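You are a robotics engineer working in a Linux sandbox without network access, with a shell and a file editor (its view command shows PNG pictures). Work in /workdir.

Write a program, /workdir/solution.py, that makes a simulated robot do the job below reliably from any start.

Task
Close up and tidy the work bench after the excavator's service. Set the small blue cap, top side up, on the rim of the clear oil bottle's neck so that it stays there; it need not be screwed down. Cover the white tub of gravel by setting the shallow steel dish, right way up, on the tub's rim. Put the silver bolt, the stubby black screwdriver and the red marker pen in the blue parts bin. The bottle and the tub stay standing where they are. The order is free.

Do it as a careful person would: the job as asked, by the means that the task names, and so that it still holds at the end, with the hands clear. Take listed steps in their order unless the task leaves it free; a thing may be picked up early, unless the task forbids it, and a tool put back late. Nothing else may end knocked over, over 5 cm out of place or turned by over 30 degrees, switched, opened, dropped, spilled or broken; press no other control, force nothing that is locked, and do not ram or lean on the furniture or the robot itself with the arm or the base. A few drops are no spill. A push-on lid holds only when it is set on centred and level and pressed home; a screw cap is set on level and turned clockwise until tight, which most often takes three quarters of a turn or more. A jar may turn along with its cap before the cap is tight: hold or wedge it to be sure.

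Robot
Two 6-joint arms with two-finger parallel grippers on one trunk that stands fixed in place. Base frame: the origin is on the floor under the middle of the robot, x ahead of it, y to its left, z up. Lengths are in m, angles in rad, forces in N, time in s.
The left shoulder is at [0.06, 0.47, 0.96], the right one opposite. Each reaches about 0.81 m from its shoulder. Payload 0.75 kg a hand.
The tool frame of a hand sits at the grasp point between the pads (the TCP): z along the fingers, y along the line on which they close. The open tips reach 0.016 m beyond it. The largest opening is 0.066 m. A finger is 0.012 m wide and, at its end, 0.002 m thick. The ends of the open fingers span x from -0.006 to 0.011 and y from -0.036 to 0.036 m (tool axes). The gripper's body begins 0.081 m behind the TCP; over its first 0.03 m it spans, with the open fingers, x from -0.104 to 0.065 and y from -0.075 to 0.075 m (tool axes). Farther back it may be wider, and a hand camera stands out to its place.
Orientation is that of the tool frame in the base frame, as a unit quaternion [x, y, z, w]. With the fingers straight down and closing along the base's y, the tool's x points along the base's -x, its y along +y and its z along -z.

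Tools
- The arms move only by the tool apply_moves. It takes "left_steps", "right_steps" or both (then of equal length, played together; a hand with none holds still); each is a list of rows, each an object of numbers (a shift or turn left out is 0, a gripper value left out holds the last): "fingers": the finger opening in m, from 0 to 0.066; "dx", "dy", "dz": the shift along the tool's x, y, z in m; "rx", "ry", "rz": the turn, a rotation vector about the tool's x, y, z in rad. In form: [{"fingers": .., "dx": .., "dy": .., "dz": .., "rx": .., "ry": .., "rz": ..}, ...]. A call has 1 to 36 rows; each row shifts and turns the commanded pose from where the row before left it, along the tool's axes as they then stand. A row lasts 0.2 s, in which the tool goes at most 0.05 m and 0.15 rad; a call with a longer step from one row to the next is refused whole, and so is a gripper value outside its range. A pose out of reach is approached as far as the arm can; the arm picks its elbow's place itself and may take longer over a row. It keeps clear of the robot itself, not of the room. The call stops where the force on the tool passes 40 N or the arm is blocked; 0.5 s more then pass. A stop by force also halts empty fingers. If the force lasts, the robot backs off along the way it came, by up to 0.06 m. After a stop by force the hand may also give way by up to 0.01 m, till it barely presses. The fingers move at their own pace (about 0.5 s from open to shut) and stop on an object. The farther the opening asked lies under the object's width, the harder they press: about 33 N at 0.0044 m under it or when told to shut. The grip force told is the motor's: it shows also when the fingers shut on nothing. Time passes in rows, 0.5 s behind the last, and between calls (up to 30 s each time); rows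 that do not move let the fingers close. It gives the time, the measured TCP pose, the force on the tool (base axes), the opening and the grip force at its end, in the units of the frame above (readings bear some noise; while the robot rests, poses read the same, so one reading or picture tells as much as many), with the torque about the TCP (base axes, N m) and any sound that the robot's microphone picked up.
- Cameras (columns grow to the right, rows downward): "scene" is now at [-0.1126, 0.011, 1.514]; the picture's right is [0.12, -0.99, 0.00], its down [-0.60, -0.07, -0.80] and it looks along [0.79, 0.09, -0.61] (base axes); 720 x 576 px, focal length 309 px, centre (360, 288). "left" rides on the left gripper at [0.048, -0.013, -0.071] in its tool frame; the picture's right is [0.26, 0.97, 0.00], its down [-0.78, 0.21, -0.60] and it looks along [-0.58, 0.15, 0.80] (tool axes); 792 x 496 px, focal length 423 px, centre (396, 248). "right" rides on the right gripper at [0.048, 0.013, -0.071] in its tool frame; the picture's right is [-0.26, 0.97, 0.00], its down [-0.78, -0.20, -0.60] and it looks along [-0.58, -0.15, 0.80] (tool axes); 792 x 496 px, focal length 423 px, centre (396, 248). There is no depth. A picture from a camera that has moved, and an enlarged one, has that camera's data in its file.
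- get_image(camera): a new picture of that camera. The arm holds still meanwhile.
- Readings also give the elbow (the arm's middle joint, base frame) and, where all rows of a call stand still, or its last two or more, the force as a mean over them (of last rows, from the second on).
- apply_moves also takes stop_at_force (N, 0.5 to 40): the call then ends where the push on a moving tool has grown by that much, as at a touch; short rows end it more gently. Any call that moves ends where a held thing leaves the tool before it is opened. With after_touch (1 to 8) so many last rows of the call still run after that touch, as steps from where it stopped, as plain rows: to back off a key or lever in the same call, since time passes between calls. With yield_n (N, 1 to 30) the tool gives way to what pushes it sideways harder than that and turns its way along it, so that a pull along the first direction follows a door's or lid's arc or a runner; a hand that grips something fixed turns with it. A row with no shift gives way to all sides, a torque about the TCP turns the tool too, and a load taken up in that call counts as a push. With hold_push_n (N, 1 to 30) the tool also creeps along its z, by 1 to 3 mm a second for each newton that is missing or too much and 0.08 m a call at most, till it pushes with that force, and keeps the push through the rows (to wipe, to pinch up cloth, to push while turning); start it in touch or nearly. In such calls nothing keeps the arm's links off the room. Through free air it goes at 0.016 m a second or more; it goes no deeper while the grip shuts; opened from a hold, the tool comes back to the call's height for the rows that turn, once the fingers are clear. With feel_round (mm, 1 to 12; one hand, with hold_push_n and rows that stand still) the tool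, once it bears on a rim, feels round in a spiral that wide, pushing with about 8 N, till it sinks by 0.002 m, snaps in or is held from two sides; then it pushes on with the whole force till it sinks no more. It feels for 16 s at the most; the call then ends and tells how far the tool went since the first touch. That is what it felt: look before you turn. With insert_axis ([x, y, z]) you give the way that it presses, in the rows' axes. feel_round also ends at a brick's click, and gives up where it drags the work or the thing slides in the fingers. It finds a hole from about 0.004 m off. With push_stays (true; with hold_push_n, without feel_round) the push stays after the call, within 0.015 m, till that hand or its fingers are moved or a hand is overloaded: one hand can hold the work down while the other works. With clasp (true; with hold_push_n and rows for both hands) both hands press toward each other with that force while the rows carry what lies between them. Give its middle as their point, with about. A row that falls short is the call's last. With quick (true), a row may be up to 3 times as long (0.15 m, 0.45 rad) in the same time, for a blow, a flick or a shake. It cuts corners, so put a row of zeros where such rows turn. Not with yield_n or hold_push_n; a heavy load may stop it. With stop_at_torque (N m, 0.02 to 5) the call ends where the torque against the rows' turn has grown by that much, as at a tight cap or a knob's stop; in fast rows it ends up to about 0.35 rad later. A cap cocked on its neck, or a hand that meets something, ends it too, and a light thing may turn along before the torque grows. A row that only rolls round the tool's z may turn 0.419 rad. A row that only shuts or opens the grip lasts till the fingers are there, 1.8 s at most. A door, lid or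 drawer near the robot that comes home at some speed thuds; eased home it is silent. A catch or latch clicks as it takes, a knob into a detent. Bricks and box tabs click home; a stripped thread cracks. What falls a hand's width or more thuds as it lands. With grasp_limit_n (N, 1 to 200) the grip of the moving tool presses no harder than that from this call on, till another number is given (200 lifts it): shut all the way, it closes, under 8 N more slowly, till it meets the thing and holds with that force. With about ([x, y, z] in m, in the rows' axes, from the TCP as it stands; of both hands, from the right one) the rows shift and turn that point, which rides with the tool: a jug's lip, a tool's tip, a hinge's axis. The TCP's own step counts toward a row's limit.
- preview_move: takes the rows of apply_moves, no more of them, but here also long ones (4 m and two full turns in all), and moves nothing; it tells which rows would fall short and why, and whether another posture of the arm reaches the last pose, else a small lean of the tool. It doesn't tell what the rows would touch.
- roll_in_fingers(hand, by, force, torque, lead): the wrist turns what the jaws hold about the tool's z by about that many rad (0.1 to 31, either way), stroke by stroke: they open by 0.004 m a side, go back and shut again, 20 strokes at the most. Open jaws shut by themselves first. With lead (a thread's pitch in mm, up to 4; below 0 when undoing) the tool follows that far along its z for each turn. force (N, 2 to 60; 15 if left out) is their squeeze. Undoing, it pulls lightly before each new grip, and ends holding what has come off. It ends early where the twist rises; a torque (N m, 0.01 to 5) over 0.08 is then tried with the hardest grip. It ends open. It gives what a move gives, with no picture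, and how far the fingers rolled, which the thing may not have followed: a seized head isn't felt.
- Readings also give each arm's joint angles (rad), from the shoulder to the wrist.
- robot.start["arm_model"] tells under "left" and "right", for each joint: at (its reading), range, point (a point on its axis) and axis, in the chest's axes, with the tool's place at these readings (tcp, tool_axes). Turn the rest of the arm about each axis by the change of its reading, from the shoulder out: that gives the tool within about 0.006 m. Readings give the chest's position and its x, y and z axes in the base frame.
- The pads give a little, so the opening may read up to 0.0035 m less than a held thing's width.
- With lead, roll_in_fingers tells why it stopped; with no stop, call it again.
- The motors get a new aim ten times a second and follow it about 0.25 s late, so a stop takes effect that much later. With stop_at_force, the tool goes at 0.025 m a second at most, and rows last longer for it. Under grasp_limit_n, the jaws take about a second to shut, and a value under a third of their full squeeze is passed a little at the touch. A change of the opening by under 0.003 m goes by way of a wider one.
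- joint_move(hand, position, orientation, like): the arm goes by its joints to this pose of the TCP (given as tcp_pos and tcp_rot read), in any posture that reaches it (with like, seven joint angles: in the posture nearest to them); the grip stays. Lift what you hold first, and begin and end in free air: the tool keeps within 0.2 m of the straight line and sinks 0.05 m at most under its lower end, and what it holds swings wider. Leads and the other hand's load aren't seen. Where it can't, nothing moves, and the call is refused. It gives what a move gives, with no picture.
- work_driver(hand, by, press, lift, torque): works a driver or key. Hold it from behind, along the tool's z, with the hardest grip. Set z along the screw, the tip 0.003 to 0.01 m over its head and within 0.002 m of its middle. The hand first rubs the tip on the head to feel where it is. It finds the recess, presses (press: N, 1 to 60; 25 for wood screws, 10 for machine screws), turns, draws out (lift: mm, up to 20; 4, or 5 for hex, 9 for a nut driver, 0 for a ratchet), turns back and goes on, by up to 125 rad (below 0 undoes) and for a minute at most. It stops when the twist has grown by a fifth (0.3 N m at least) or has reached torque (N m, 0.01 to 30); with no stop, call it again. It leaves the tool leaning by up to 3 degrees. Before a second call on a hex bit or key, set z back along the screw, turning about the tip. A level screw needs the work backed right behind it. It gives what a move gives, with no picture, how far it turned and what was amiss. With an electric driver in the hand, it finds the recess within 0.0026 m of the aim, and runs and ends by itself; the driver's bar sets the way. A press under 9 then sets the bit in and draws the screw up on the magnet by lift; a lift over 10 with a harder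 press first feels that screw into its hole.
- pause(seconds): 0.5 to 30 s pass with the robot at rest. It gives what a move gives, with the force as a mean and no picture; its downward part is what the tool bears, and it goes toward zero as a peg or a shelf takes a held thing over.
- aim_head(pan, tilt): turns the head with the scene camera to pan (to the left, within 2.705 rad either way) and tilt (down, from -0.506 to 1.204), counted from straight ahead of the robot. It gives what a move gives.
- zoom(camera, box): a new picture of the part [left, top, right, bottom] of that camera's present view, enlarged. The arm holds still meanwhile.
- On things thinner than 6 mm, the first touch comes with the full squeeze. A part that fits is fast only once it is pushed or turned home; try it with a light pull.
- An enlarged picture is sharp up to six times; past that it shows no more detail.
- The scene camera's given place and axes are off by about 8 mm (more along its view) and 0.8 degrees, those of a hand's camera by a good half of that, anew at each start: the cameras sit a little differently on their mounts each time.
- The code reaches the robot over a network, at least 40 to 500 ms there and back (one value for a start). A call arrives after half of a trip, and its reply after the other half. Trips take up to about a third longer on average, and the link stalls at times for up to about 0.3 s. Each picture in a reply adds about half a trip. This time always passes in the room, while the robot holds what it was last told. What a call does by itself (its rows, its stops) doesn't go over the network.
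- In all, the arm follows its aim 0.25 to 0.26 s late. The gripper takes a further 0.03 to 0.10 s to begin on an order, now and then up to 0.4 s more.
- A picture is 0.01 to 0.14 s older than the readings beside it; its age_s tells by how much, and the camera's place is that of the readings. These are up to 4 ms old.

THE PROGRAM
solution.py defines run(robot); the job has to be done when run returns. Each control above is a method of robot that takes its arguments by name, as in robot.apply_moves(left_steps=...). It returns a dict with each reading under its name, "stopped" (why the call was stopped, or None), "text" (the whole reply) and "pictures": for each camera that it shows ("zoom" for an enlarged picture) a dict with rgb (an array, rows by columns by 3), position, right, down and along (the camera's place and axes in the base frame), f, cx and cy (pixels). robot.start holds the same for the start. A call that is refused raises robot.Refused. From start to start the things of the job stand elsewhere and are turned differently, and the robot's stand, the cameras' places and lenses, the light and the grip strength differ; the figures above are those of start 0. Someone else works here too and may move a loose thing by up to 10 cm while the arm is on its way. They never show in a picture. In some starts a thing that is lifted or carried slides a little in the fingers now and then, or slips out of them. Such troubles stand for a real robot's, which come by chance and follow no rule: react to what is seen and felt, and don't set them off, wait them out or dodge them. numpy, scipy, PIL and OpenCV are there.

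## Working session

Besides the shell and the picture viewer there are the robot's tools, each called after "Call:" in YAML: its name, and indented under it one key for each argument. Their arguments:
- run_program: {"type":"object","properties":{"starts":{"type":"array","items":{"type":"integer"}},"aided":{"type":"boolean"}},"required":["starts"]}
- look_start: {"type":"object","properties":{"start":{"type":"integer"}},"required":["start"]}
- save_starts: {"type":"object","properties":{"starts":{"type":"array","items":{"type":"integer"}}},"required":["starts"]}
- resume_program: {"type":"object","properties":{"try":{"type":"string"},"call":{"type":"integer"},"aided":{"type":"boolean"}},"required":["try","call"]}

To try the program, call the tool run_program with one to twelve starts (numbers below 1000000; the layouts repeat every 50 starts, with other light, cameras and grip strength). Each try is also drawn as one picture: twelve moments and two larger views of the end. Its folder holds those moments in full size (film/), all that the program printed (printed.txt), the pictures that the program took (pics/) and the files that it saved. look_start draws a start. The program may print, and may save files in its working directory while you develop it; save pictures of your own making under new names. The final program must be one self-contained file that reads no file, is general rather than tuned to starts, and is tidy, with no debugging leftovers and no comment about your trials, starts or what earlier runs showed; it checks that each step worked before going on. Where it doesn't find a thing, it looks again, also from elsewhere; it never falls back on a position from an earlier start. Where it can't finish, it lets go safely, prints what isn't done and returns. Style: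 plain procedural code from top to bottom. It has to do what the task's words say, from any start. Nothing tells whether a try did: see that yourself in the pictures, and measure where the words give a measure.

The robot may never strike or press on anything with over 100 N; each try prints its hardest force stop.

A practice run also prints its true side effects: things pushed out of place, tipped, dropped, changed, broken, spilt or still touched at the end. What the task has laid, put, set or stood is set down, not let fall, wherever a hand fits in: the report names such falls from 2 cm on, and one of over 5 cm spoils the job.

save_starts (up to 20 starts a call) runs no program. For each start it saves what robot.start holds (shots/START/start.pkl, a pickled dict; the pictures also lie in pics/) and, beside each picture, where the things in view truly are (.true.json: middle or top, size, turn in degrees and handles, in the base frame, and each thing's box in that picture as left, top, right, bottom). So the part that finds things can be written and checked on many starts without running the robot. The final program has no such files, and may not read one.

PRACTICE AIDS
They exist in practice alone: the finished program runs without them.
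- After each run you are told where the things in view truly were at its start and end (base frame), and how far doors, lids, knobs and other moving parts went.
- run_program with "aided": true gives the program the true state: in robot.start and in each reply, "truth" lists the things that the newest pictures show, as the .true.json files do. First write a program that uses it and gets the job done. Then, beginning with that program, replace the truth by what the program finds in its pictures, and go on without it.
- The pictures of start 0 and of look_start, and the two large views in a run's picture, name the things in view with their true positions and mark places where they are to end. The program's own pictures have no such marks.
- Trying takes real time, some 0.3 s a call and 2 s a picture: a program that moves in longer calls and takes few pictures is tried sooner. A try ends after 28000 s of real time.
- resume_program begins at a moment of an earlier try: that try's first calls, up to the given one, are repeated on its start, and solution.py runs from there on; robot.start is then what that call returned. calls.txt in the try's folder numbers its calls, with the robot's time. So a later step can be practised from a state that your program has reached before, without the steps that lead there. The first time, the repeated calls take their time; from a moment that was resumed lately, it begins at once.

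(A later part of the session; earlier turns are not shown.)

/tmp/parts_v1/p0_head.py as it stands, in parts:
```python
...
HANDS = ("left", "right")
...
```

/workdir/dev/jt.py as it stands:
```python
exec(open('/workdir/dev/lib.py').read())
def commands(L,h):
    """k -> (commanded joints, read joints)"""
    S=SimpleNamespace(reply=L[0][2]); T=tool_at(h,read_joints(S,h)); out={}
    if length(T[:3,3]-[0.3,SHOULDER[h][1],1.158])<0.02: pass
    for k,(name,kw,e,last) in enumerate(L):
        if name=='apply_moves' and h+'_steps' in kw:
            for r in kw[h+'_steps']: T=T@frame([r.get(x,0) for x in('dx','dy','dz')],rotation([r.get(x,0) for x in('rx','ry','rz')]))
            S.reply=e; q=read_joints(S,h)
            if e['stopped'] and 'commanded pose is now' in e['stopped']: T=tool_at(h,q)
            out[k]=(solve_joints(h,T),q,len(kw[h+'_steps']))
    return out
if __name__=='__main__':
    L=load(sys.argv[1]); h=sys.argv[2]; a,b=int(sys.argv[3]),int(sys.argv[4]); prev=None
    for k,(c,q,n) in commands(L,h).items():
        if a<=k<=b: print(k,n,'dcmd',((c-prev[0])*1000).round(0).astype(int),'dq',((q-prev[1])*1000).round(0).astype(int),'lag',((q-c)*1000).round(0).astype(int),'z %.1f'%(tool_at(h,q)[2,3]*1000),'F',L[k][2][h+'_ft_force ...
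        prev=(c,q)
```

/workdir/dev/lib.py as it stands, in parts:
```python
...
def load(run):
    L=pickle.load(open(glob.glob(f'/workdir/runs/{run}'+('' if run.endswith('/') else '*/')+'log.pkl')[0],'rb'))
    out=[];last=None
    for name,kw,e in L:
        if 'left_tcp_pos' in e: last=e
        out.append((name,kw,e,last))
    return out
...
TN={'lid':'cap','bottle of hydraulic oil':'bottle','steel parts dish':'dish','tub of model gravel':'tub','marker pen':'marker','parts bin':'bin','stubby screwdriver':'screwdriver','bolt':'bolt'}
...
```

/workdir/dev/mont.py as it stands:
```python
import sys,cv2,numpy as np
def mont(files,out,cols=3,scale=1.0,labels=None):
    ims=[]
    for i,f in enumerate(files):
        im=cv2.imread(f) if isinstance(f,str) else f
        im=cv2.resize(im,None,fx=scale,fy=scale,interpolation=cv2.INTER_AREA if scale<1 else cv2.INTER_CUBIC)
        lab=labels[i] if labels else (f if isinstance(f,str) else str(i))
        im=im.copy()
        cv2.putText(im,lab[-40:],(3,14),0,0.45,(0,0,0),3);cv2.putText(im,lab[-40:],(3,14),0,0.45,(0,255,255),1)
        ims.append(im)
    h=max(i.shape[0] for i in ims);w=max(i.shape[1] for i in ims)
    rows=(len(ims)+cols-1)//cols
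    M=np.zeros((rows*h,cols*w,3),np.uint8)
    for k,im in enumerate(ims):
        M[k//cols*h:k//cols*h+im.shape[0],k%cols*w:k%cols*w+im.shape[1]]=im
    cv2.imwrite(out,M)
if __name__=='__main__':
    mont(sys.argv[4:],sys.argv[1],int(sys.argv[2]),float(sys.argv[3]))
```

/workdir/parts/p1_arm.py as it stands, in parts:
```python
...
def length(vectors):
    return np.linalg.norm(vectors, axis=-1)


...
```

```bash
cd /workdir && python3 dev/jt.py 011 left 43 204; echo; python3 dev/jt.py 011 right 240 350
```

```text
43 3 dcmd [0 0 0 0 0 0] dq [-2  2 -7  9  1 -1] lag [-1 -6  5  2  2 -6] z 1188.1 F [-2.5, 0.8, -3.8]
44 16 dcmd [ 121  410  270 -407 -566 2052] dq [ 123  409  260 -406 -566 2052] lag [ 0 -7 -5  4  2 -6] z 996.4 F [2.4, 0.9, 6.0]
45 3 dcmd [ -2 100 -19   6  11  -1] dq [ 0 99 -5  1  6  5] lag [ 2 -8  9 -2 -3  0] z 961.5 F [-7.7, -0.6, 1.2]
47 4 dcmd [ -64   -2  124  -30 -157  -16] dq [ -57    0  110  -21 -146  -12] lag [ 9 -6 -5  7  9  4] z 929.9 F [2.3, 1.7, 5.8]
48 2 dcmd [  0   0   0 -10  -3   0] dq [ -5   0   1 -12  -6  -4] lag [ 4 -5 -4  5  5  0] z 930.2 F [2.0, 0.8, 5.5]
49 2 dcmd [ 0  0  0 16 -1  0] dq [ 0  0  4  5 -3  1] lag [ 4 -6  0 -6  3  2] z 928.9 F [3.6, 0.5, 3.7]
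50 2 dcmd [ 0  0  0  5 -8  0] dq [ 0  2 -1 11 -5 -4] lag [ 4 -4 -2  0  7 -2] z 927.6 F [-1.5, 0.2, 3.2]
51 2 dcmd [ 0  0  0 -5 11  0] dq [-1 -1  1 -3  5  1] lag [ 3 -5  0  2  0 -2] z 928.0 F [-3.8, -1.0, 0.1]
52 2 dcmd [  0   0   0   0 -13   0] dq [ 0  1  0  0 -4  1] lag [ 3 -4 -1  1  9  0] z 927.7 F [-5.7, 0.6, 3.1]
54 2 dcmd [0 9 0 0 0 0] dq [-1  7 -1  1 -5 -1] lag [ 2 -6 -2  2  4 -1] z 925.3 F [-1.8, 0.5, 4.7]
55 2 dcmd [0 5 0 0 0 0] dq [ 0  6  2  0 -3 -2] lag [ 2 -6  1  3  1 -3] z 922.4 F [-8.5, 0.0, 0.9]
56 2 dcmd [0 5 0 0 0 0] dq [0 0 0 0 0 0] lag [  2 -11   0   2   1  -3] z 922.3 F [1.0, -0.2, 5.3]
57 2 dcmd [0 5 0 0 0 0] dq [0 6 0 1 0 1] lag [  2 -10   0   4   1  -2] z 920.2 F [-9.2, -1.7, 2.4]
58 3 dcmd [0 0 0 0 0 0] dq [ 3  3 -1 -4  8  1] lag [ 5 -7 -1 -1  9 -2] z 920.0 F [-13.2, -0.2, 2.3]
59 5 dcmd [ -1 -93 -78  22 114 -58] dq [  0 -50 -75  20 105 -48] lag [ 6 36  2 -3  0  8] z 959.3 F [-0.3, -1.1, -8.3]
61 7 dcmd [  -2 -155 -199   17  233  -98] dq [  -1 -168 -189   23  232  -97] lag [ 7 23 12  3 -2  9] z 1075.6 F [1.2, 0.6, -8.3]
62 30 dcmd [ -501   -11  -726   455    93 -4128] dq [ -503   -13  -730   448    97 -4132] lag [ 4 21  8 -3  2  4] z 1300.1 F [1.2, 1.5, -7.9]
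63 2 dcmd [ 12  30  18  -7 -10   6] dq [ 8  5  3 -3 -7  2] lag [ 0 -4 -6  1  5  0] z 1297.8 F [-6.1, 2.3, -8.2]
65 4 dcmd [  -1 -123    1    1   -1    0] dq [  -7 -115   25    5   -9   -3] lag [-6  4 17  5 -3 -3] z 1334.0 F [10.8, -5.9, 21.1]
66 23 dcmd [-194  194  987   88 -736 2490] dq [-186  190  954   88 -721 2489] lag [  2   0 -15   5  12  -4] z 971.7 F [0.3, -0.8, 4.9]
69 3 dcmd [   0   27   91   17 -134  -32] dq [   0   22   92   20 -130  -28] lag [  2  -5 -15   8  16   1] z 939.0 F [1.4, -1.9, 5.8]
70 2 dcmd [ 0  0  0 -8 -4  0] dq [ 0  5  0 -5  0 -3] lag [  2   1 -14  11  19  -2] z 936.5 F [-4.1, 3.9, 1.3]
71 2 dcmd [ 0  0  0 -3 -4  0] dq [  1   0   1 -12  -5   5] lag [  3   0 -13   2  19   4] z 936.3 F [3.7, -3.3, 5.2]
72 2 dcmd [ 0  0  0  6 -1  0] dq [  0  -1   7   3 -14   0] lag [ 3 -1 -6 -1  6  3] z 935.3 F [4.0, -3.6, 5.2]
73 2 dcmd [0 9 0 0 0 0] dq [ 0  2  1  8 -2 -3] lag [ 3 -8 -4  7  4  1] z 934.2 F [2.1, -1.0, 7.3]
74 2 dcmd [0 7 0 0 0 0] dq [ 0  8  1 -1 -1  0] lag [ 3 -7 -3  6  3  0] z 930.6 F [1.1, 0.1, 7.0]
75 2 dcmd [0 5 0 0 0 0] dq [-1  8  1  1 -1  0] lag [ 2 -4 -2  7  2  0] z 926.9 F [-4.3, 5.3, 1.2]
76 3 dcmd [0 0 0 0 0 0] dq [-1  1 -1  6  2 -4] lag [ 1 -3 -3 13  4 -4] z 927.0 F [-1.8, 1.9, -1.5]
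77 5 dcmd [  1 -87 -81 -17 122  30] dq [  0 -58 -63 -19 115  21] lag [  0  27  14  10  -4 -14] z 965.7 F [1.3, -1.1, -9.1]
78 5 dcmd [   1  -60 -206  -22  257   43] dq [  -1  -60 -208  -23  259   52] lag [-1 26 12  9 -3 -4] z 1048.8 F [1.1, -0.1, -9.3]
79 13 dcmd [ 376 -143  -89 -679  568 -937] dq [ 372 -140 -101 -678  570 -937] lag [-5 29  0 10 -1 -4] z 1144.1 F [0.4, -2.2, -8.1]
80 3 dcmd [0 0 0 0 0 0] dq [ 2 -1  1 -2 -1 -1] lag [-4 28  1  8 -2 -5] z 1144.3 F [2.5, -0.4, 2.4]
82 6 dcmd [ 271 -153 -114  548  272  668] dq [ 273 -169 -107  539  272  668] lag [-2 12  9 -1 -2 -4] z 1193.5 F [-0.5, -0.9, -9.1]
91 3 dcmd [0 0 0 0 0 0] dq [ 2 -3 -3  0  0  0] lag [ 0  9  6 -1 -2 -4] z 1195.0 F [7.1, -0.3, 3.3]
92 18 dcmd [-886  798 -368 -241 -579 1320] dq [-882  793 -367 -225 -572 1320] lag [ 4  3  7 15  5 -5] z 1012.0 F [-13.1, 16.0, -5.7]
93 4 dcmd [  0 100   1 -12   1  -2] dq [ -1  93  -2 -18  -8  -1] lag [ 2 -3  4  9 -4 -4] z 965.4 F [1.2, -1.4, 5.7]
95 2 dcmd [-38  33 -63 100  58 -86] dq [-35  37 -58 101  58 -81] lag [ 5  1  9 10 -4  0] z 959.5 F [-13.6, 19.0, -5.8]
97 4 dcmd [ -13    9  116  -50 -151   18] dq [ -14   17   84  -46 -128    9] lag [  4   9 -23  15  19  -9] z 927.2 F [3.2, -2.4, 7.4]
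98 2 dcmd [ 0  0  0 15  1  0] dq [  0   0  14   7 -14   9] lag [ 4  9 -9  7  4  0] z 922.9 F [-1.9, 1.5, 2.6]
100 2 dcmd [0 4 0 0 0 0] dq [ 0  0  1  0 -1  0] lag [ 4  5 -9  7  3  0] z 922.6 F [2.3, -2.2, 5.7]
101 2 dcmd [0 4 0 0 0 0] dq [0 6 4 0 4 0] lag [ 4  8 -5  8  7  1] z 918.0 F [-9.8, 13.0, -2.0]
102 3 dcmd [0 0 0 0 0 0] dq [-1  1  0  2 -1 -1] lag [ 4  8 -5 10  6  0] z 917.7 F [0.4, 0.2, 3.0]
103 5 dcmd [   1  -62 -100    4  121  -22] dq [  0 -21 -95   4 120 -19] lag [ 3 50  0  9  5  3] z 956.8 F [0.8, 0.9, -9.7]
105 6 dcmd [   2  -98 -135    1  134  -25] dq [   1 -105 -131    1  129  -26] lag [ 2 44  4  9  1  1] z 1050.7 F [-0.3, -0.6, -9.4]
106 14 dcmd [  454  -624   394  -332   191 -1337] dq [  446  -647   385  -329   184 -1340] lag [-6 21 -5 13 -6 -2] z 1219.9 F [11.4, -8.4, 9.3]
108 3 dcmd [   0   66 -148  -17   86  -51] dq [   2   41 -138  -15   91  -52] lag [-5 -5  5 14  0 -3] z 1244.3 F [-12.5, 5.3, -16.5]
109 18 dcmd [-253  -47  304  964  -59 1963] dq [-250  -17  296  953  -53 1959] lag [-1 25 -3  3  6 -7] z 1159.2 F [11.3, -8.5, 8.8]
111 12 dcmd [   91   -62   257  -564  -537 -1090] dq [   89   -61   251  -557  -534 -1087] lag [-4 26 -9 11  8 -3] z 1099.0 F [12.0, -8.3, 7.2]
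113 8 dcmd [ -9 376 -20   3   0  -3] dq [ -3 342  -5   0  -8  -4] lag [ 3 -9  7  8  0 -4] z 968.0 F [-5.0, 4.0, 0.6]
115 4 dcmd [ 12  32  82 -12 -88  31] dq [  6  32  73  -9 -82  26] lag [-4 -9 -3 10  6 -9] z 934.7 F [1.6, -2.5, 6.1]
116 2 dcmd [ 0  0  0  1 -9  0] dq [ 0  4  2  2 -4  0] lag [-3 -5 -1 11 10 -9] z 932.4 F [-3.6, 2.1, 2.3]
117 2 dcmd [ 0  0  0 -2 -5  0] dq [  2   0   0  -3 -12   6] lag [-1 -5  0 10  4 -3] z 932.4 F [-1.1, -0.3, 3.8]
118 2 dcmd [ 0  0  0 -4 10  0] dq [ 0  1  2 -4  1 -2] lag [-1 -4  2 10 -5 -5] z 931.4 F [3.7, -3.1, 2.4]
119 2 dcmd [0 7 0 0 0 0] dq [ 0  5  0  0  1 -1] lag [-1 -6  2 10 -4 -6] z 929.5 F [-3.3, 2.1, 1.5]
120 2 dcmd [0 5 0 0 0 0] dq [ 0  5 -1  0  2  0] lag [-1 -6  0 11 -2 -6] z 927.8 F [-5.0, 3.3, -0.8]
121 2 dcmd [0 5 0 0 0 0] dq [0 2 2 0 2 0] lag [-1 -9  2 11  0 -6] z 926.5 F [-6.4, 5.0, -0.3]
122 2 dcmd [0 5 0 0 0 0] dq [ 1  5  0 -6 -1  5] lag [ 0 -8  2  5 -1 -1] z 924.5 F [-2.4, -0.1, 2.8]
123 3 dcmd [0 0 0 0 0 0] dq [-1  1 -1  2  0 -2] lag [-1 -7  1  7 -1 -3] z 924.3 F [3.3, -2.6, 2.2]
124 5 dcmd [  1 -80 -87   6 127 -17] dq [  2 -44 -80   8 127 -13] lag [-1 29  8  9 -1  1] z 964.6 F [0.6, -1.1, -9.7]
125 3 dcmd [  1 -97   0   0   0   0] dq [  2 -97   0  -2  -3  -2] lag [ 1 30  9  7 -4 -2] z 1002.7 F [3.1, -2.0, -5.7]
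126 6 dcmd [-122  -20 -389  303  641  355] dq [-122  -29 -384  300  639  347] lag [  0  21  14   4  -5 -10] z 1131.2 F [0.4, 0.7, -8.0]
127 3 dcmd [0 0 0 0 0 0] dq [ 0  0 -2  0  2  0] lag [  0  21  12   4  -3 -10] z 1131.7 F [-1.9, 1.6, -2.6]
129 15 dcmd [  748  -343   178  -165    60 -1069] dq [  745  -353   167  -168    58 -1063] lag [-3 11  1  0 -5 -4] z 1187.4 F [9.4, -1.4, 6.9]
138 3 dcmd [0 0 0 0 0 0] dq [ 0 -4  4  0  0  0] lag [-3  7  5  0 -5 -4] z 1187.3 F [7.9, -0.5, 5.4]
139 15 dcmd [-1154   979  -745    69  -379 -1119] dq [-1152   981  -762    76  -356 -1118] lag [ -1  10 -12   8  19  -3] z 1016.9 F [-9.9, 25.3, -7.5]
140 4 dcmd [  5 104  23  -5 -14   2] dq [  4  98  27  -4 -26   0] lag [-3  3 -8  8  7 -5] z 955.1 F [1.3, -4.3, 7.2]
142 4 dcmd [  19  -52  112   -1 -130   14] dq [  23   -6  111   -3 -129   17] lag [ 0 50 -9  7  7 -2] z 925.2 F [13.5, -29.9, 3.7]
143 2 dcmd [ 0  0  0 -8 11  0] dq [ 0 -8 15 -2 -6 -1] lag [  0  41   6  13 -10  -3] z 925.2 F [7.3, -15.2, -2.0]
144 2 dcmd [ 0  0  0 -4  0  0] dq [ 0  0 -2 -1  4  1] lag [ 0 42  4 17 -5 -3] z 925.6 F [2.1, -3.7, -5.8]
145 2 dcmd [ 0  0  0 -4 -8  0] dq [ 0  0 -2 -9  2  0] lag [ 0 41  2 12  5 -2] z 926.2 F [-2.0, 3.3, -5.5]
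146 2 dcmd [ 0  0  0  6 -3  0] dq [ 1  1 -4 -1  1  1] lag [ 1 43 -1  5  9 -1] z 926.7 F [-0.6, 1.5, -4.0]
147 2 dcmd [0 0 0 4 0 0] dq [ 2 -4  5  4 -8  0] lag [ 3 39  4  4  1 -2] z 927.2 F [3.0, -6.9, -2.6]
149 3 dcmd [0 9 0 0 0 0] dq [ 1  1 -1  8 -2  2] lag [ 4 31  3 12 -1  1] z 926.9 F [3.0, -4.9, -1.7]
150 4 dcmd [   0   49 -160    0  143   16] dq [   0   23 -156   -3  139   12] lag [ 4  5  7  9 -5 -3] z 960.9 F [-13.7, 27.8, -8.2]
151 5 dcmd [   1 -142   -2   -1    1    0] dq [  -3 -124   28    0  -14   -3] lag [  0  23  37  10 -20  -6] z 1020.9 F [8.3, -19.4, 3.8]
152 15 dcmd [1135 -946  761  -60  386 1096] dq [1147 -954  722  -73  399 1107] lag [11 14 -3 -2 -6  4] z 1190.3 F [13.1, -1.8, 9.3]
161 15 dcmd [-1169   975  -732    77  -383 -1134] dq [-1179   980  -753    93  -354 -1140] lag [  1  19 -24  14  23  -3] z 1016.2 F [-10.4, 24.9, -8.1]
162 5 dcmd [  9 104  34 -13 -20   7] dq [ 13  88  59 -17 -45  10] lag [ 4  3  0 10 -1  1] z 950.0 F [0.0, -0.2, 4.8]
164 3 dcmd [  18  -51  105    6 -119   10] dq [  16   -7   97    4 -111   10] lag [ 2 47 -8  8  7  0] z 924.6 F [13.1, -28.9, 2.7]
165 2 dcmd [ 0  0  0 -1 -6  0] dq [ 0 -1  1  1 -3  0] lag [ 2 46 -7 10 10  0] z 924.9 F [5.2, -9.5, -2.9]
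167 2 dcmd [0 7 0 0 0 0] dq [  1  -2   7  -2 -13   0] lag [ 3 37  0  8 -3  0] z 923.9 F [11.8, -26.0, 2.3]
168 2 dcmd [0 6 0 0 0 0] dq [ 0 -1  2  0 -1  0] lag [ 3 30  3  8 -4  0] z 923.9 F [7.7, -16.2, 3.2]
169 4 dcmd [   0   47 -149    0  136   12] dq [  -1   25 -150    3  143    6] lag [ 2  8  1 11  4 -6] z 954.9 F [-11.1, 24.0, -7.2]
170 3 dcmd [   0   83 -262    6  197   12] dq [   0   89 -280    5  202   20] lag [  2  14 -17  10   9   3] z 987.7 F [-11.2, 22.9, -7.1]
171 15 dcmd [ 1119 -1171  1021   -61   187  1080] dq [ 1121 -1174  1038   -74   169  1074] lag [ 4 11  1 -3 -8 -4] z 1185.1 F [11.4, -1.8, 8.7]
172 2 dcmd [  8  -5 -18   6   8   5] dq [12 -7 -5  1 10 12] lag [ 8 10 14 -9 -6  3] z 1188.1 F [0.7, -1.0, -7.1]
181 15 dcmd [-1147   978  -716    51  -386 -1123] dq [-1150   965  -704    68  -392 -1123] lag [  5  -4  27   9 -12   3] z 1009.4 F [-2.8, 7.6, 0.1]
182 4 dcmd [  1 104 -30  -8  22  -1] dq [ -2 115 -54  -7  32  -1] lag [ 2  7  3 10 -3  2] z 962.7 F [-13.1, 27.6, -7.7]
184 4 dcmd [  22  -54  134   -2 -142   17] dq [  20  -12  119   -2 -130   13] lag [  0  49 -12  10   9  -2] z 933.5 F [14.2, -28.6, 3.3]
185 3 dcmd [  0  57  11   0 -10  -2] dq [  2   9  32   0 -27   0] lag [ 3  1  9 10 -9  0] z 919.1 F [-7.4, 14.2, -1.5]
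186 2 dcmd [ 0  0  0 -5 -2  0] dq [ 0  2 -2  1  2  0] lag [ 2  2  7 16 -5  0] z 918.8 F [-0.1, 0.6, 3.4]
187 2 dcmd [ 0  0  0 -5 -8  0] dq [  1   1   1 -13  -6   1] lag [ 3  3  8  7 -3  1] z 917.9 F [1.6, -3.9, 5.0]
188 2 dcmd [0 0 0 6 9 0] dq [ 0  0  6  3 -1  2] lag [  3   3  14   3 -13   3] z 916.1 F [5.2, -8.9, 5.5]
189 2 dcmd [ 0  0  0  4 -1  0] dq [-1  1 -2 11  4 -2] lag [ 2  5 12 10 -7  1] z 916.1 F [-9.2, 20.4, -4.3]
190 2 dcmd [ 0  0  0 -3 -8  0] dq [-1  0 -3 -1  1  0] lag [ 1  5  8 12  2  0] z 917.0 F [-4.2, 9.5, 0.8]
192 3 dcmd [0 0 0 0 0 0] dq [ 1 -1  3 -5 -6 -1] lag [ 2  4 11  8 -4 -1] z 916.6 F [-3.2, 6.8, 0.2]
193 4 dcmd [   0   16 -154    0  150   11] dq [  -1    8 -141    5  138    5] lag [  1  -4  24  12 -17  -6] z 954.7 F [-12.0, 24.9, -6.9]
195 16 dcmd [  788  -715    92  -104    99 -1134] dq [  789  -684    71  -114   121 -1125] lag [ 2 27  3  2  5  3] z 1268.2 F [0.3, -1.1, -6.9]
197 6 dcmd [-182  103  475  185 -176   95] dq [-178   81  451  179 -172   89] lag [  6   5 -20  -5   8  -3] z 1095.9 F [2.1, -0.6, 7.1]
199 7 dcmd [   0   19  400   15 -397  -59] dq [  -1    4  422   22 -404  -56] lag [  5 -10   1   3   1   0] z 968.9 F [2.6, -1.2, 6.6]
201 15 dcmd [ 293 -137  320 -844 -340  834] dq [ 286 -151  305 -859 -322  772] lag [ -3 -25 -14 -13  19 -62] z 978.4 F [4.7, -0.5, 27.5]
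202 3 dcmd [  1 -25 -13 -16  10 -67] dq [ 4  0  0 -3 -8 -5] lag [0 0 0 0 0 0] z 978.9 F [-2.6, 0.4, -1.3]
203 3 dcmd [  0 -47 -61  47  68 -72] dq [  2 -24 -57  47  72 -57] lag [ 2 23  5 -1  3 15] z 1002.1 F [1.4, -0.9, -9.9]
204 3 dcmd [   0  -33 -102   57  114  -95] dq [ -1 -36 -94  57 105 -97] lag [ 0 20 12 -1 -5 13] z 1041.2 F [0.6, 0.4, -9.5]

242 3 dcmd [0 0 0 0 0 0] dq [ -3 -17  10   0   2  -3] lag [ 1  7 -5 -1 -4 -4] z 1190.4 F [-1.7, -0.8, -3.8]
243 16 dcmd [ 920 1008 -693   32 -832 -854] dq [ 916 1002 -676   25 -820 -855] lag [-4  1 11 -9  9 -4] z 1010.9 F [-17.8, -22.5, -6.7]
244 3 dcmd [   6  -66  172   -5 -156    4] dq [   8  -16  143   -6 -150    2] lag [ -1  50 -17 -10  14  -6] z 978.8 F [19.6, 25.2, 4.3]
246 5 dcmd [ 10 160 -89  -2 -35  13] dq [  9 126 -88   0 -28   8] lag [ -2  16 -16  -8  21 -11] z 935.6 F [-16.5, -21.7, -2.8]
247 3 dcmd [ -7 -61  22  -3  -9   5] dq [  0 -17   3  -6  -9  10] lag [  4  60 -35 -11  22  -5] z 946.5 F [17.6, 24.9, 1.3]
248 2 dcmd [ 0  0  0 -9 26  0] dq [  0  -4  10 -11  15   4] lag [  4  56 -25 -12  12  -1] z 943.8 F [6.2, 8.3, -3.8]
249 2 dcmd [  0   0   0   5 -18   0] dq [-4  1 -3 13 -8 -8] lag [  0  57 -28  -3  21 -10] z 945.4 F [11.3, 15.0, 0.2]
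250 2 dcmd [ 0  0  0 11 13  0] dq [ 1 -1  2  7 -1  3] lag [  1  56 -26  -7   8  -6] z 945.3 F [15.3, 19.8, -0.1]
251 2 dcmd [ 0  0  0 -8  2  0] dq [ 1 -4 13 -8  4  0] lag [  2  52 -14  -7   9  -6] z 942.3 F [-0.1, -1.4, -7.0]
252 2 dcmd [  0   0   0   1 -22   0] dq [-1  2 -9  2 -7  0] lag [  1  54 -23  -7  25  -6] z 945.6 F [-4.2, -6.0, -7.0]
254 3 dcmd [0 9 0 0 0 0] dq [ -1  -3   6   3 -17  -4] lag [  0  42 -17  -4   7 -10] z 947.0 F [9.6, 13.5, 1.0]
255 4 dcmd [   0   43 -139   -1  127    1] dq [   1   21 -144   -4  134    5] lag [  1  21 -23  -7  14  -6] z 977.5 F [-19.9, -27.2, -7.4]
256 6 dcmd [   0 -143    2   -2    0    0] dq [   1 -115   14   -2   -5   -1] lag [  2  49 -11  -8   9  -8] z 1047.6 F [14.3, 19.9, 5.6]
257 16 dcmd [-934 -968  752   -6  869  802] dq [-938 -989  745    0  852  799] lag [ -2  28 -19  -1  -7 -11] z 1186.2 F [11.4, 1.2, 9.6]
258 2 dcmd [ 15  -2 -18  -3   9   7] dq [ 8 -4  0  0  8  8] lag [ -9  26   0   1  -8 -10] z 1187.1 F [-0.7, -1.3, -10.4]
267 16 dcmd [ 923 1006 -663   12 -826 -819] dq [ 931  996 -672   -3 -807 -806] lag [ -1  17 -10 -14  11   3] z 1010.4 F [-15.8, -22.0, -7.7]
268 3 dcmd [ -10  -63  162   14 -141  -13] dq [  -6  -27  155   16 -142  -23] lag [  4  52 -17 -12  10  -7] z 979.8 F [18.7, 25.4, 5.1]
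270 5 dcmd [  11  168 -112  -11  -31   21] dq [   6  127 -104   -9  -30   26] lag [-1 11 -8 -9 11 -3] z 942.7 F [-3.3, -5.3, 2.5]
271 2 dcmd [ 0  0  0 -8 19  0] dq [ 0  0  2 -6  7  0] lag [-1 11 -7 -7 -1 -3] z 941.3 F [6.3, 7.7, 5.1]
273 2 dcmd [0 5 0 0 0 0] dq [ 0  2  0  0  0 -1] lag [-2  8 -7 -7 -1 -4] z 940.2 F [4.2, 6.1, 6.0]
274 2 dcmd [0 4 0 0 0 0] dq [ 0 10 -1 -8  7 -1] lag [ -1  14  -7 -15   7  -5] z 933.1 F [-13.1, -17.3, -2.8]
275 3 dcmd [0 0 0 0 0 0] dq [ 0 -1  3  2 -4  2] lag [ -2  12  -5 -13   3  -3] z 933.1 F [-10.2, -14.4, -0.2]
276 4 dcmd [   0    1 -143    0  142    0] dq [   2    9 -138    0  145    8] lag [  1  21   0 -13   7   5] z 968.0 F [-21.7, -28.6, -10.4]
278 7 dcmd [  -1  -85 -239   -1  192    1] dq [   0  -23 -282    4  218   -7] lag [  2  83 -43  -9  33  -3] z 1071.7 F [10.5, 14.1, -1.8]
279 8 dcmd [-337 -612  716 -132   25  276] dq [-338 -649  756 -123  -16  272] lag [ 0 46 -2  0 -8 -7] z 1150.9 F [11.9, 7.5, 1.6]
280 2 dcmd [ 13  39 -28 -16  25   8] dq [  8   7 -21 -14  27   8] lag [-5 14  5  3 -6 -7] z 1153.2 F [-12.1, -8.6, -12.3]
282 5 dcmd [ 252 -111  208   -4 -341  -28] dq [ 254  -82  203   -7 -326  -20] lag [-3 42 -1  0  8  1] z 1147.3 F [14.2, 15.3, 7.7]
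283 7 dcmd [ -9 239 -18  13  -8  -8] dq [ -5 204 -14   6  -6  -5] lag [ 1  8  4 -7 10  3] z 1048.8 F [-8.8, -9.2, -5.7]
285 3 dcmd [  -5  -59  127    1 -126   11] dq [  -8  -17  110    8 -117   -3] lag [ -1  50 -13   0  19 -10] z 1025.3 F [14.5, 17.0, 0.9]
286 3 dcmd [ 0 12  0  0  0  0] dq [  0  -1  10  -3 -13   7] lag [-1 38 -3 -4  5 -3] z 1023.0 F [1.8, 4.1, -6.0]
287 3 dcmd [ 0 12  0  0  0  0] dq [-1  0  0  1  0 -4] lag [-2 26 -3 -2  5 -7] z 1023.0 F [0.7, 1.8, -3.1]
288 4 dcmd [  0 -35 -77  11  75 -15] dq [  0  -6 -80   7  84  -7] lag [-1 55 -6 -6 14  1] z 1049.9 F [-0.5, -1.0, -13.1]
289 5 dcmd [   0   67 -310   14  281  -34] dq [   0   24 -296   13  267  -33] lag [-2 12  8 -7 -1  2] z 1128.4 F [-14.1, -16.6, -16.1]
290 6 dcmd [-131 -125   25 -217  218  327] dq [-119  -79   -2 -210  232  323] lag [ 11  57 -18   0  13  -2] z 1156.8 F [2.0, 1.8, -9.3]
292 6 dcmd [ 134  151  -60  202 -179 -350] dq [ 123  108  -38  198 -182 -347] lag [ 0 14  3 -4  9  1] z 1124.3 F [-11.3, -14.4, -11.5]
293 5 dcmd [   1  -69  322  -19 -279   43] dq [   1  -33  308  -15 -278   40] lag [  0  50 -11  -1  10  -2] z 1047.1 F [15.6, 17.3, 1.8]
295 4 dcmd [  14   46   77  -42 -101  110] dq [   6    4   82  -42 -105  100] lag [ -9   9  -6  -1   6 -12] z 1023.4 F [2.8, 2.2, 5.3]
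296 2 dcmd [ 0  0  0 28 -9  0] dq [ 1  4  0 25 -5  4] lag [-8 12 -7 -5 11 -8] z 1021.5 F [-3.5, -5.9, -1.5]
297 3 dcmd [ 0 11  0  0  0  0] dq [ 3 13  0  3 -3  5] lag [-5 14 -6 -2  8 -2] z 1014.7 F [-5.7, -7.4, -3.2]
298 3 dcmd [ 0 11  0  0  0  0] dq [ 2  8  2  0 -4  1] lag [-3 11 -5 -2  4 -2] z 1010.0 F [-1.0, -1.9, 2.0]
299 3 dcmd [ 0 11  0  0  0  0] dq [ 0  2  4  0 -4 -8] lag [-3  2 -1 -2 -1 -9] z 1007.8 F [-11.2, -12.9, -1.2]
300 3 dcmd [0 0 0 0 0 0] dq [ 0  1 -2  0  2  0] lag [-3  2 -3 -2  1 -9] z 1008.2 F [-2.6, -3.1, -1.6]
301 6 dcmd [   0  -67 -119   15  123  -25] dq [   5  -32 -107    1  121  -14] lag [  2  37  10 -15  -1   2] z 1056.0 F [-0.8, -2.5, -10.5]
302 3 dcmd [   0   33 -143    9  135  -21] dq [   0   -1 -141   15  132  -24] lag [  2   3  12 -10  -5  -1] z 1099.6 F [-12.1, -14.4, -11.1]
303 6 dcmd [-119  -54 -135  371  296  333] dq [-112  -15 -155  365  307  328] lag [  8  42  -8 -15   6  -7] z 1143.7 F [-3.3, -1.8, -10.4]
304 3 dcmd [ -2  42  18  -1 -10   1] dq [ -4   3  15   2 -10   5] lag [  7   2 -11 -12   6  -3] z 1137.7 F [-1.0, -1.3, 2.5]
305 3 dcmd [0 0 0 0 0 0] dq [ 0  1  3  1 -1  1] lag [  7   4  -8 -11   5  -2] z 1136.0 F [3.7, 4.7, 9.1]
307 11 dcmd [-755 -571  397 -231  516  167] dq [-757 -553  392 -215  503  166] lag [  5  22 -13   5  -8  -3] z 1188.8 F [12.0, 0.8, 10.0]
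316 3 dcmd [0 0 0 0 0 0] dq [-1 -2  3 -7  3  1] lag [  5  20 -10  -2  -5  -2] z 1188.5 F [4.6, 0.2, 2.5]
317 8 dcmd [  203   251   569   -29 -1066    72] dq [  190   231   567   -22 -1055    62] lag [ -9   1 -13   5   6 -11] z 963.4 F [3.8, -0.3, 7.0]
319 4 dcmd [   8   93   14   -9 -130   11] dq [  10   97    8   -7 -125    3] lag [ -7   6 -18   7  11 -19] z 931.0 F [-1.3, -1.3, 4.6]
320 2 dcmd [ 0  0  0 -5 14  0] dq [  4   0   1 -12   1  12] lag [ -3   6 -17   0  -1  -7] z 930.4 F [0.5, 0.1, 3.2]
322 3 dcmd [ 0 12  0  0  0  0] dq [ 0  9  0  2  2 -1] lag [ -3   3 -18   1   1  -8] z 927.0 F [-0.3, 0.8, 3.8]
323 2 dcmd [0 7 0 0 0 0] dq [ 0 11  1 -1  2  1] lag [ -3   7 -17   0   3  -7] z 922.4 F [-0.6, 0.4, 3.9]
324 2 dcmd [0 5 0 0 0 0] dq [ 0  5  2  0 -2  0] lag [ -3   6 -15   1   1  -7] z 920.1 F [-2.2, 0.1, 2.7]
325 3 dcmd [0 0 0 0 0 0] dq [ 0  1  0  0  1 -1] lag [ -3   7 -15   1   2  -8] z 919.8 F [0.9, 0.2, 4.6]
326 5 dcmd [  0 -84 -92   4 136  -5] dq [  4 -58 -80  -5 134   5] lag [ 1 33 -3 -8  0  3] z 961.0 F [-1.1, -1.5, -10.4]
328 9 dcmd [  -2  -53 -484    6  534  -17] dq [  -2  -52 -484   15  533  -23] lag [ 1 34 -3  1 -1 -4] z 1121.8 F [-1.5, 1.0, -10.5]
329 5 dcmd [ 231  431 -645   90  169  132] dq [ 227  408 -644   82  169  124] lag [ -3  11  -1  -6  -1 -12] z 1153.9 F [-20.4, -10.0, -17.5]
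330 3 dcmd [  1 -44 -10   0   6   8] dq [  0  -4 -26   5  15  11] lag [ -4  51 -17  -2   7  -8] z 1163.8 F [0.1, -1.1, -8.9]
332 3 dcmd [ -82  109  -39  -74   41 -197] dq [ -75   71  -30  -73   37 -188] lag [ 3 12 -8  0  3  0] z 1135.7 F [-23.8, -8.1, -17.9]
334 3 dcmd [   0 -114  206    0 -148   -5] dq [   1  -81  195   -4 -144   -8] lag [  4  45 -19  -4   6  -2] z 1118.3 F [23.1, 7.2, 13.4]
336 2 dcmd [0 8 0 0 0 0] dq [ 0 -3  5  0 -3  0] lag [  5  34 -14  -4   3  -2] z 1118.5 F [3.6, 0.8, -1.4]
337 2 dcmd [0 8 0 0 0 0] dq [ 0  2 -3  0  3  0] lag [  5  28 -17  -4   6  -2] z 1118.4 F [8.4, 3.2, 5.8]
338 2 dcmd [0 0 0 5 2 0] dq [ 0 -1  1  0 -1  0] lag [  5  27 -16  -9   4  -2] z 1118.3 F [8.5, 3.6, 5.3]
339 2 dcmd [0 0 0 2 1 0] dq [-1  0 -1  4  2  2] lag [  4  27 -17  -7   5   0] z 1118.5 F [7.3, 3.5, 4.6]
341 2 dcmd [0 8 0 0 0 0] dq [-1 -2  3  0  0  0] lag [  4  17 -14  -7   5   0] z 1118.2 F [-13.2, -4.2, -9.6]
342 2 dcmd [0 7 0 0 0 0] dq [ 0  1 -2  0  1  0] lag [  3  11 -17  -7   6  -1] z 1118.3 F [-3.6, -1.2, 1.3]
343 3 dcmd [ 0 12  0  0  0  0] dq [ 0 13  1  0 -1 -2] lag [  3  12 -16  -7   5  -2] z 1111.7 F [-11.1, -3.8, -5.2]
344 3 dcmd [ 0 10  0  0  0  0] dq [ 0 11  1  0  0  0] lag [  3  13 -15  -7   6  -2] z 1105.9 F [-20.5, -8.9, -13.5]
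345 2 dcmd [0 4 0 0 0 0] dq [ 0  9 -5  1  4  0] lag [  4  18 -21  -6  10  -1] z 1102.9 F [-20.8, -7.7, -13.5]
346 2 dcmd [0 4 0 0 0 0] dq [-1  0  3  2 -3 -1] lag [  3  14 -18  -4   6  -2] z 1102.0 F [-17.2, -6.3, -9.6]
347 3 dcmd [0 0 0 0 0 0] dq [ 0  1 -1  0  0  0] lag [  3  15 -19  -4   7  -2] z 1101.9 F [1.5, 0.2, 4.2]
348 4 dcmd [   0   77 -268    0  191    1] dq [   1   63 -242   -2  178   -1] lag [ 4  1  7 -6 -7 -4] z 1142.1 F [-23.6, -8.3, -18.3]
349 3 dcmd [  -5 -159  159   -1   11   56] dq [   0 -120  130    0   21   54] lag [  8  40 -22  -4   4  -6] z 1157.1 F [22.4, 8.3, 14.1]
350 3 dcmd [ -3  42  15  -2 -13   0] dq [ -5  14  17  -2 -10   2] lag [  6  12 -20  -5   6  -3] z 1145.5 F [-9.4, -3.1, -4.5]
```

```bash
cd /workdir && cat > dev/moved.py <<'E'
exec(open('/workdir/dev/lib.py').read())
for run in sys.argv[1:]:
    L=load(run); T={}; 
    for k,(name,kw,e,last) in enumerate(L):
        for t in e.get('truth') or []:
            c=np.array(t['centre']); n=TN.get(t['name'],t['name'])
            if n in T and length(c-T[n][0])>0.004 and abs(c[2]-T[n][0][2])<0.003 and t['foot_top_z'][0]<0.903:
                k0=T[n][1]
                d=[ (j,round(L[j][3]['time'],1),h[0],(np.array(L[j][3][h+'_tcp_pos'])-T[n][0]).round(3).tolist()) for j in range(max(k0-2,0),k+1) for h in HANDS if length(np.array(L[j][3][h+'_tcp_pos'])-T[n][0])<0.3]
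                print(run,n,k0,k,(c-T[n][0]).round(3),t['yaw']-T[n][2]); [print('     ',x) for x in d[-5:]]
            T[n]=(c,k,t['yaw'])
E
python3 dev/moved.py $(for i in 4 5 6 7 8 9 10 11 12 13 14 15; do echo 009_start$i/; done)
```

```text
Traceback (most recent call last):
  File "/workdir/dev/moved.py", line 11, in <module>
    T[n]=(c,k,t['yaw'])
              ~^^^^^^^
KeyError: 'yaw'
```

```bash
cd /workdir && sed -i "s/t\['yaw'\]/t.get('yaw',0)/g; s/t\['foot_top_z'\]\[0\]/t.get('foot_top_z',[1])[0]/" dev/moved.py && python3 dev/moved.py $(for i in 4 5 6 7 8 9 10 11 12 13 14 15; do echo 009_start$i/; done)
```

```text
009_start5/ screwdriver 43 44 [-0.025  0.014  0.   ] 1.0
      (44, 99.0, 'l', [-0.085, -0.043, 0.047])
009_start5/ screwdriver 44 45 [-0.025  0.011  0.   ] -1.0
      (44, 99.0, 'l', [-0.06, -0.057, 0.047])
      (45, 99.0, 'l', [-0.06, -0.057, 0.047])
009_start9/ marker 37 38 [-0.029  0.055  0.   ] 7.0
      (35, 91.6, 'l', [-0.021, 0.039, 0.156])
      (36, 93.5, 'l', [-0.006, 0.036, 0.103])
      (37, 93.5, 'l', [-0.006, 0.036, 0.103])
      (38, 98.2, 'l', [-0.003, -0.02, 0.055])
009_start11/ bin 44 45 [ 0.058 -0.014  0.   ] -1.0
      (42, 107.8, 'l', [-0.104, 0.081, 0.238])
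      (43, 107.8, 'l', [-0.104, 0.081, 0.238])
      (44, 111.5, 'l', [-0.104, 0.081, 0.238])
      (45, 115.2, 'l', [-0.194, -0.192, 0.046])
```

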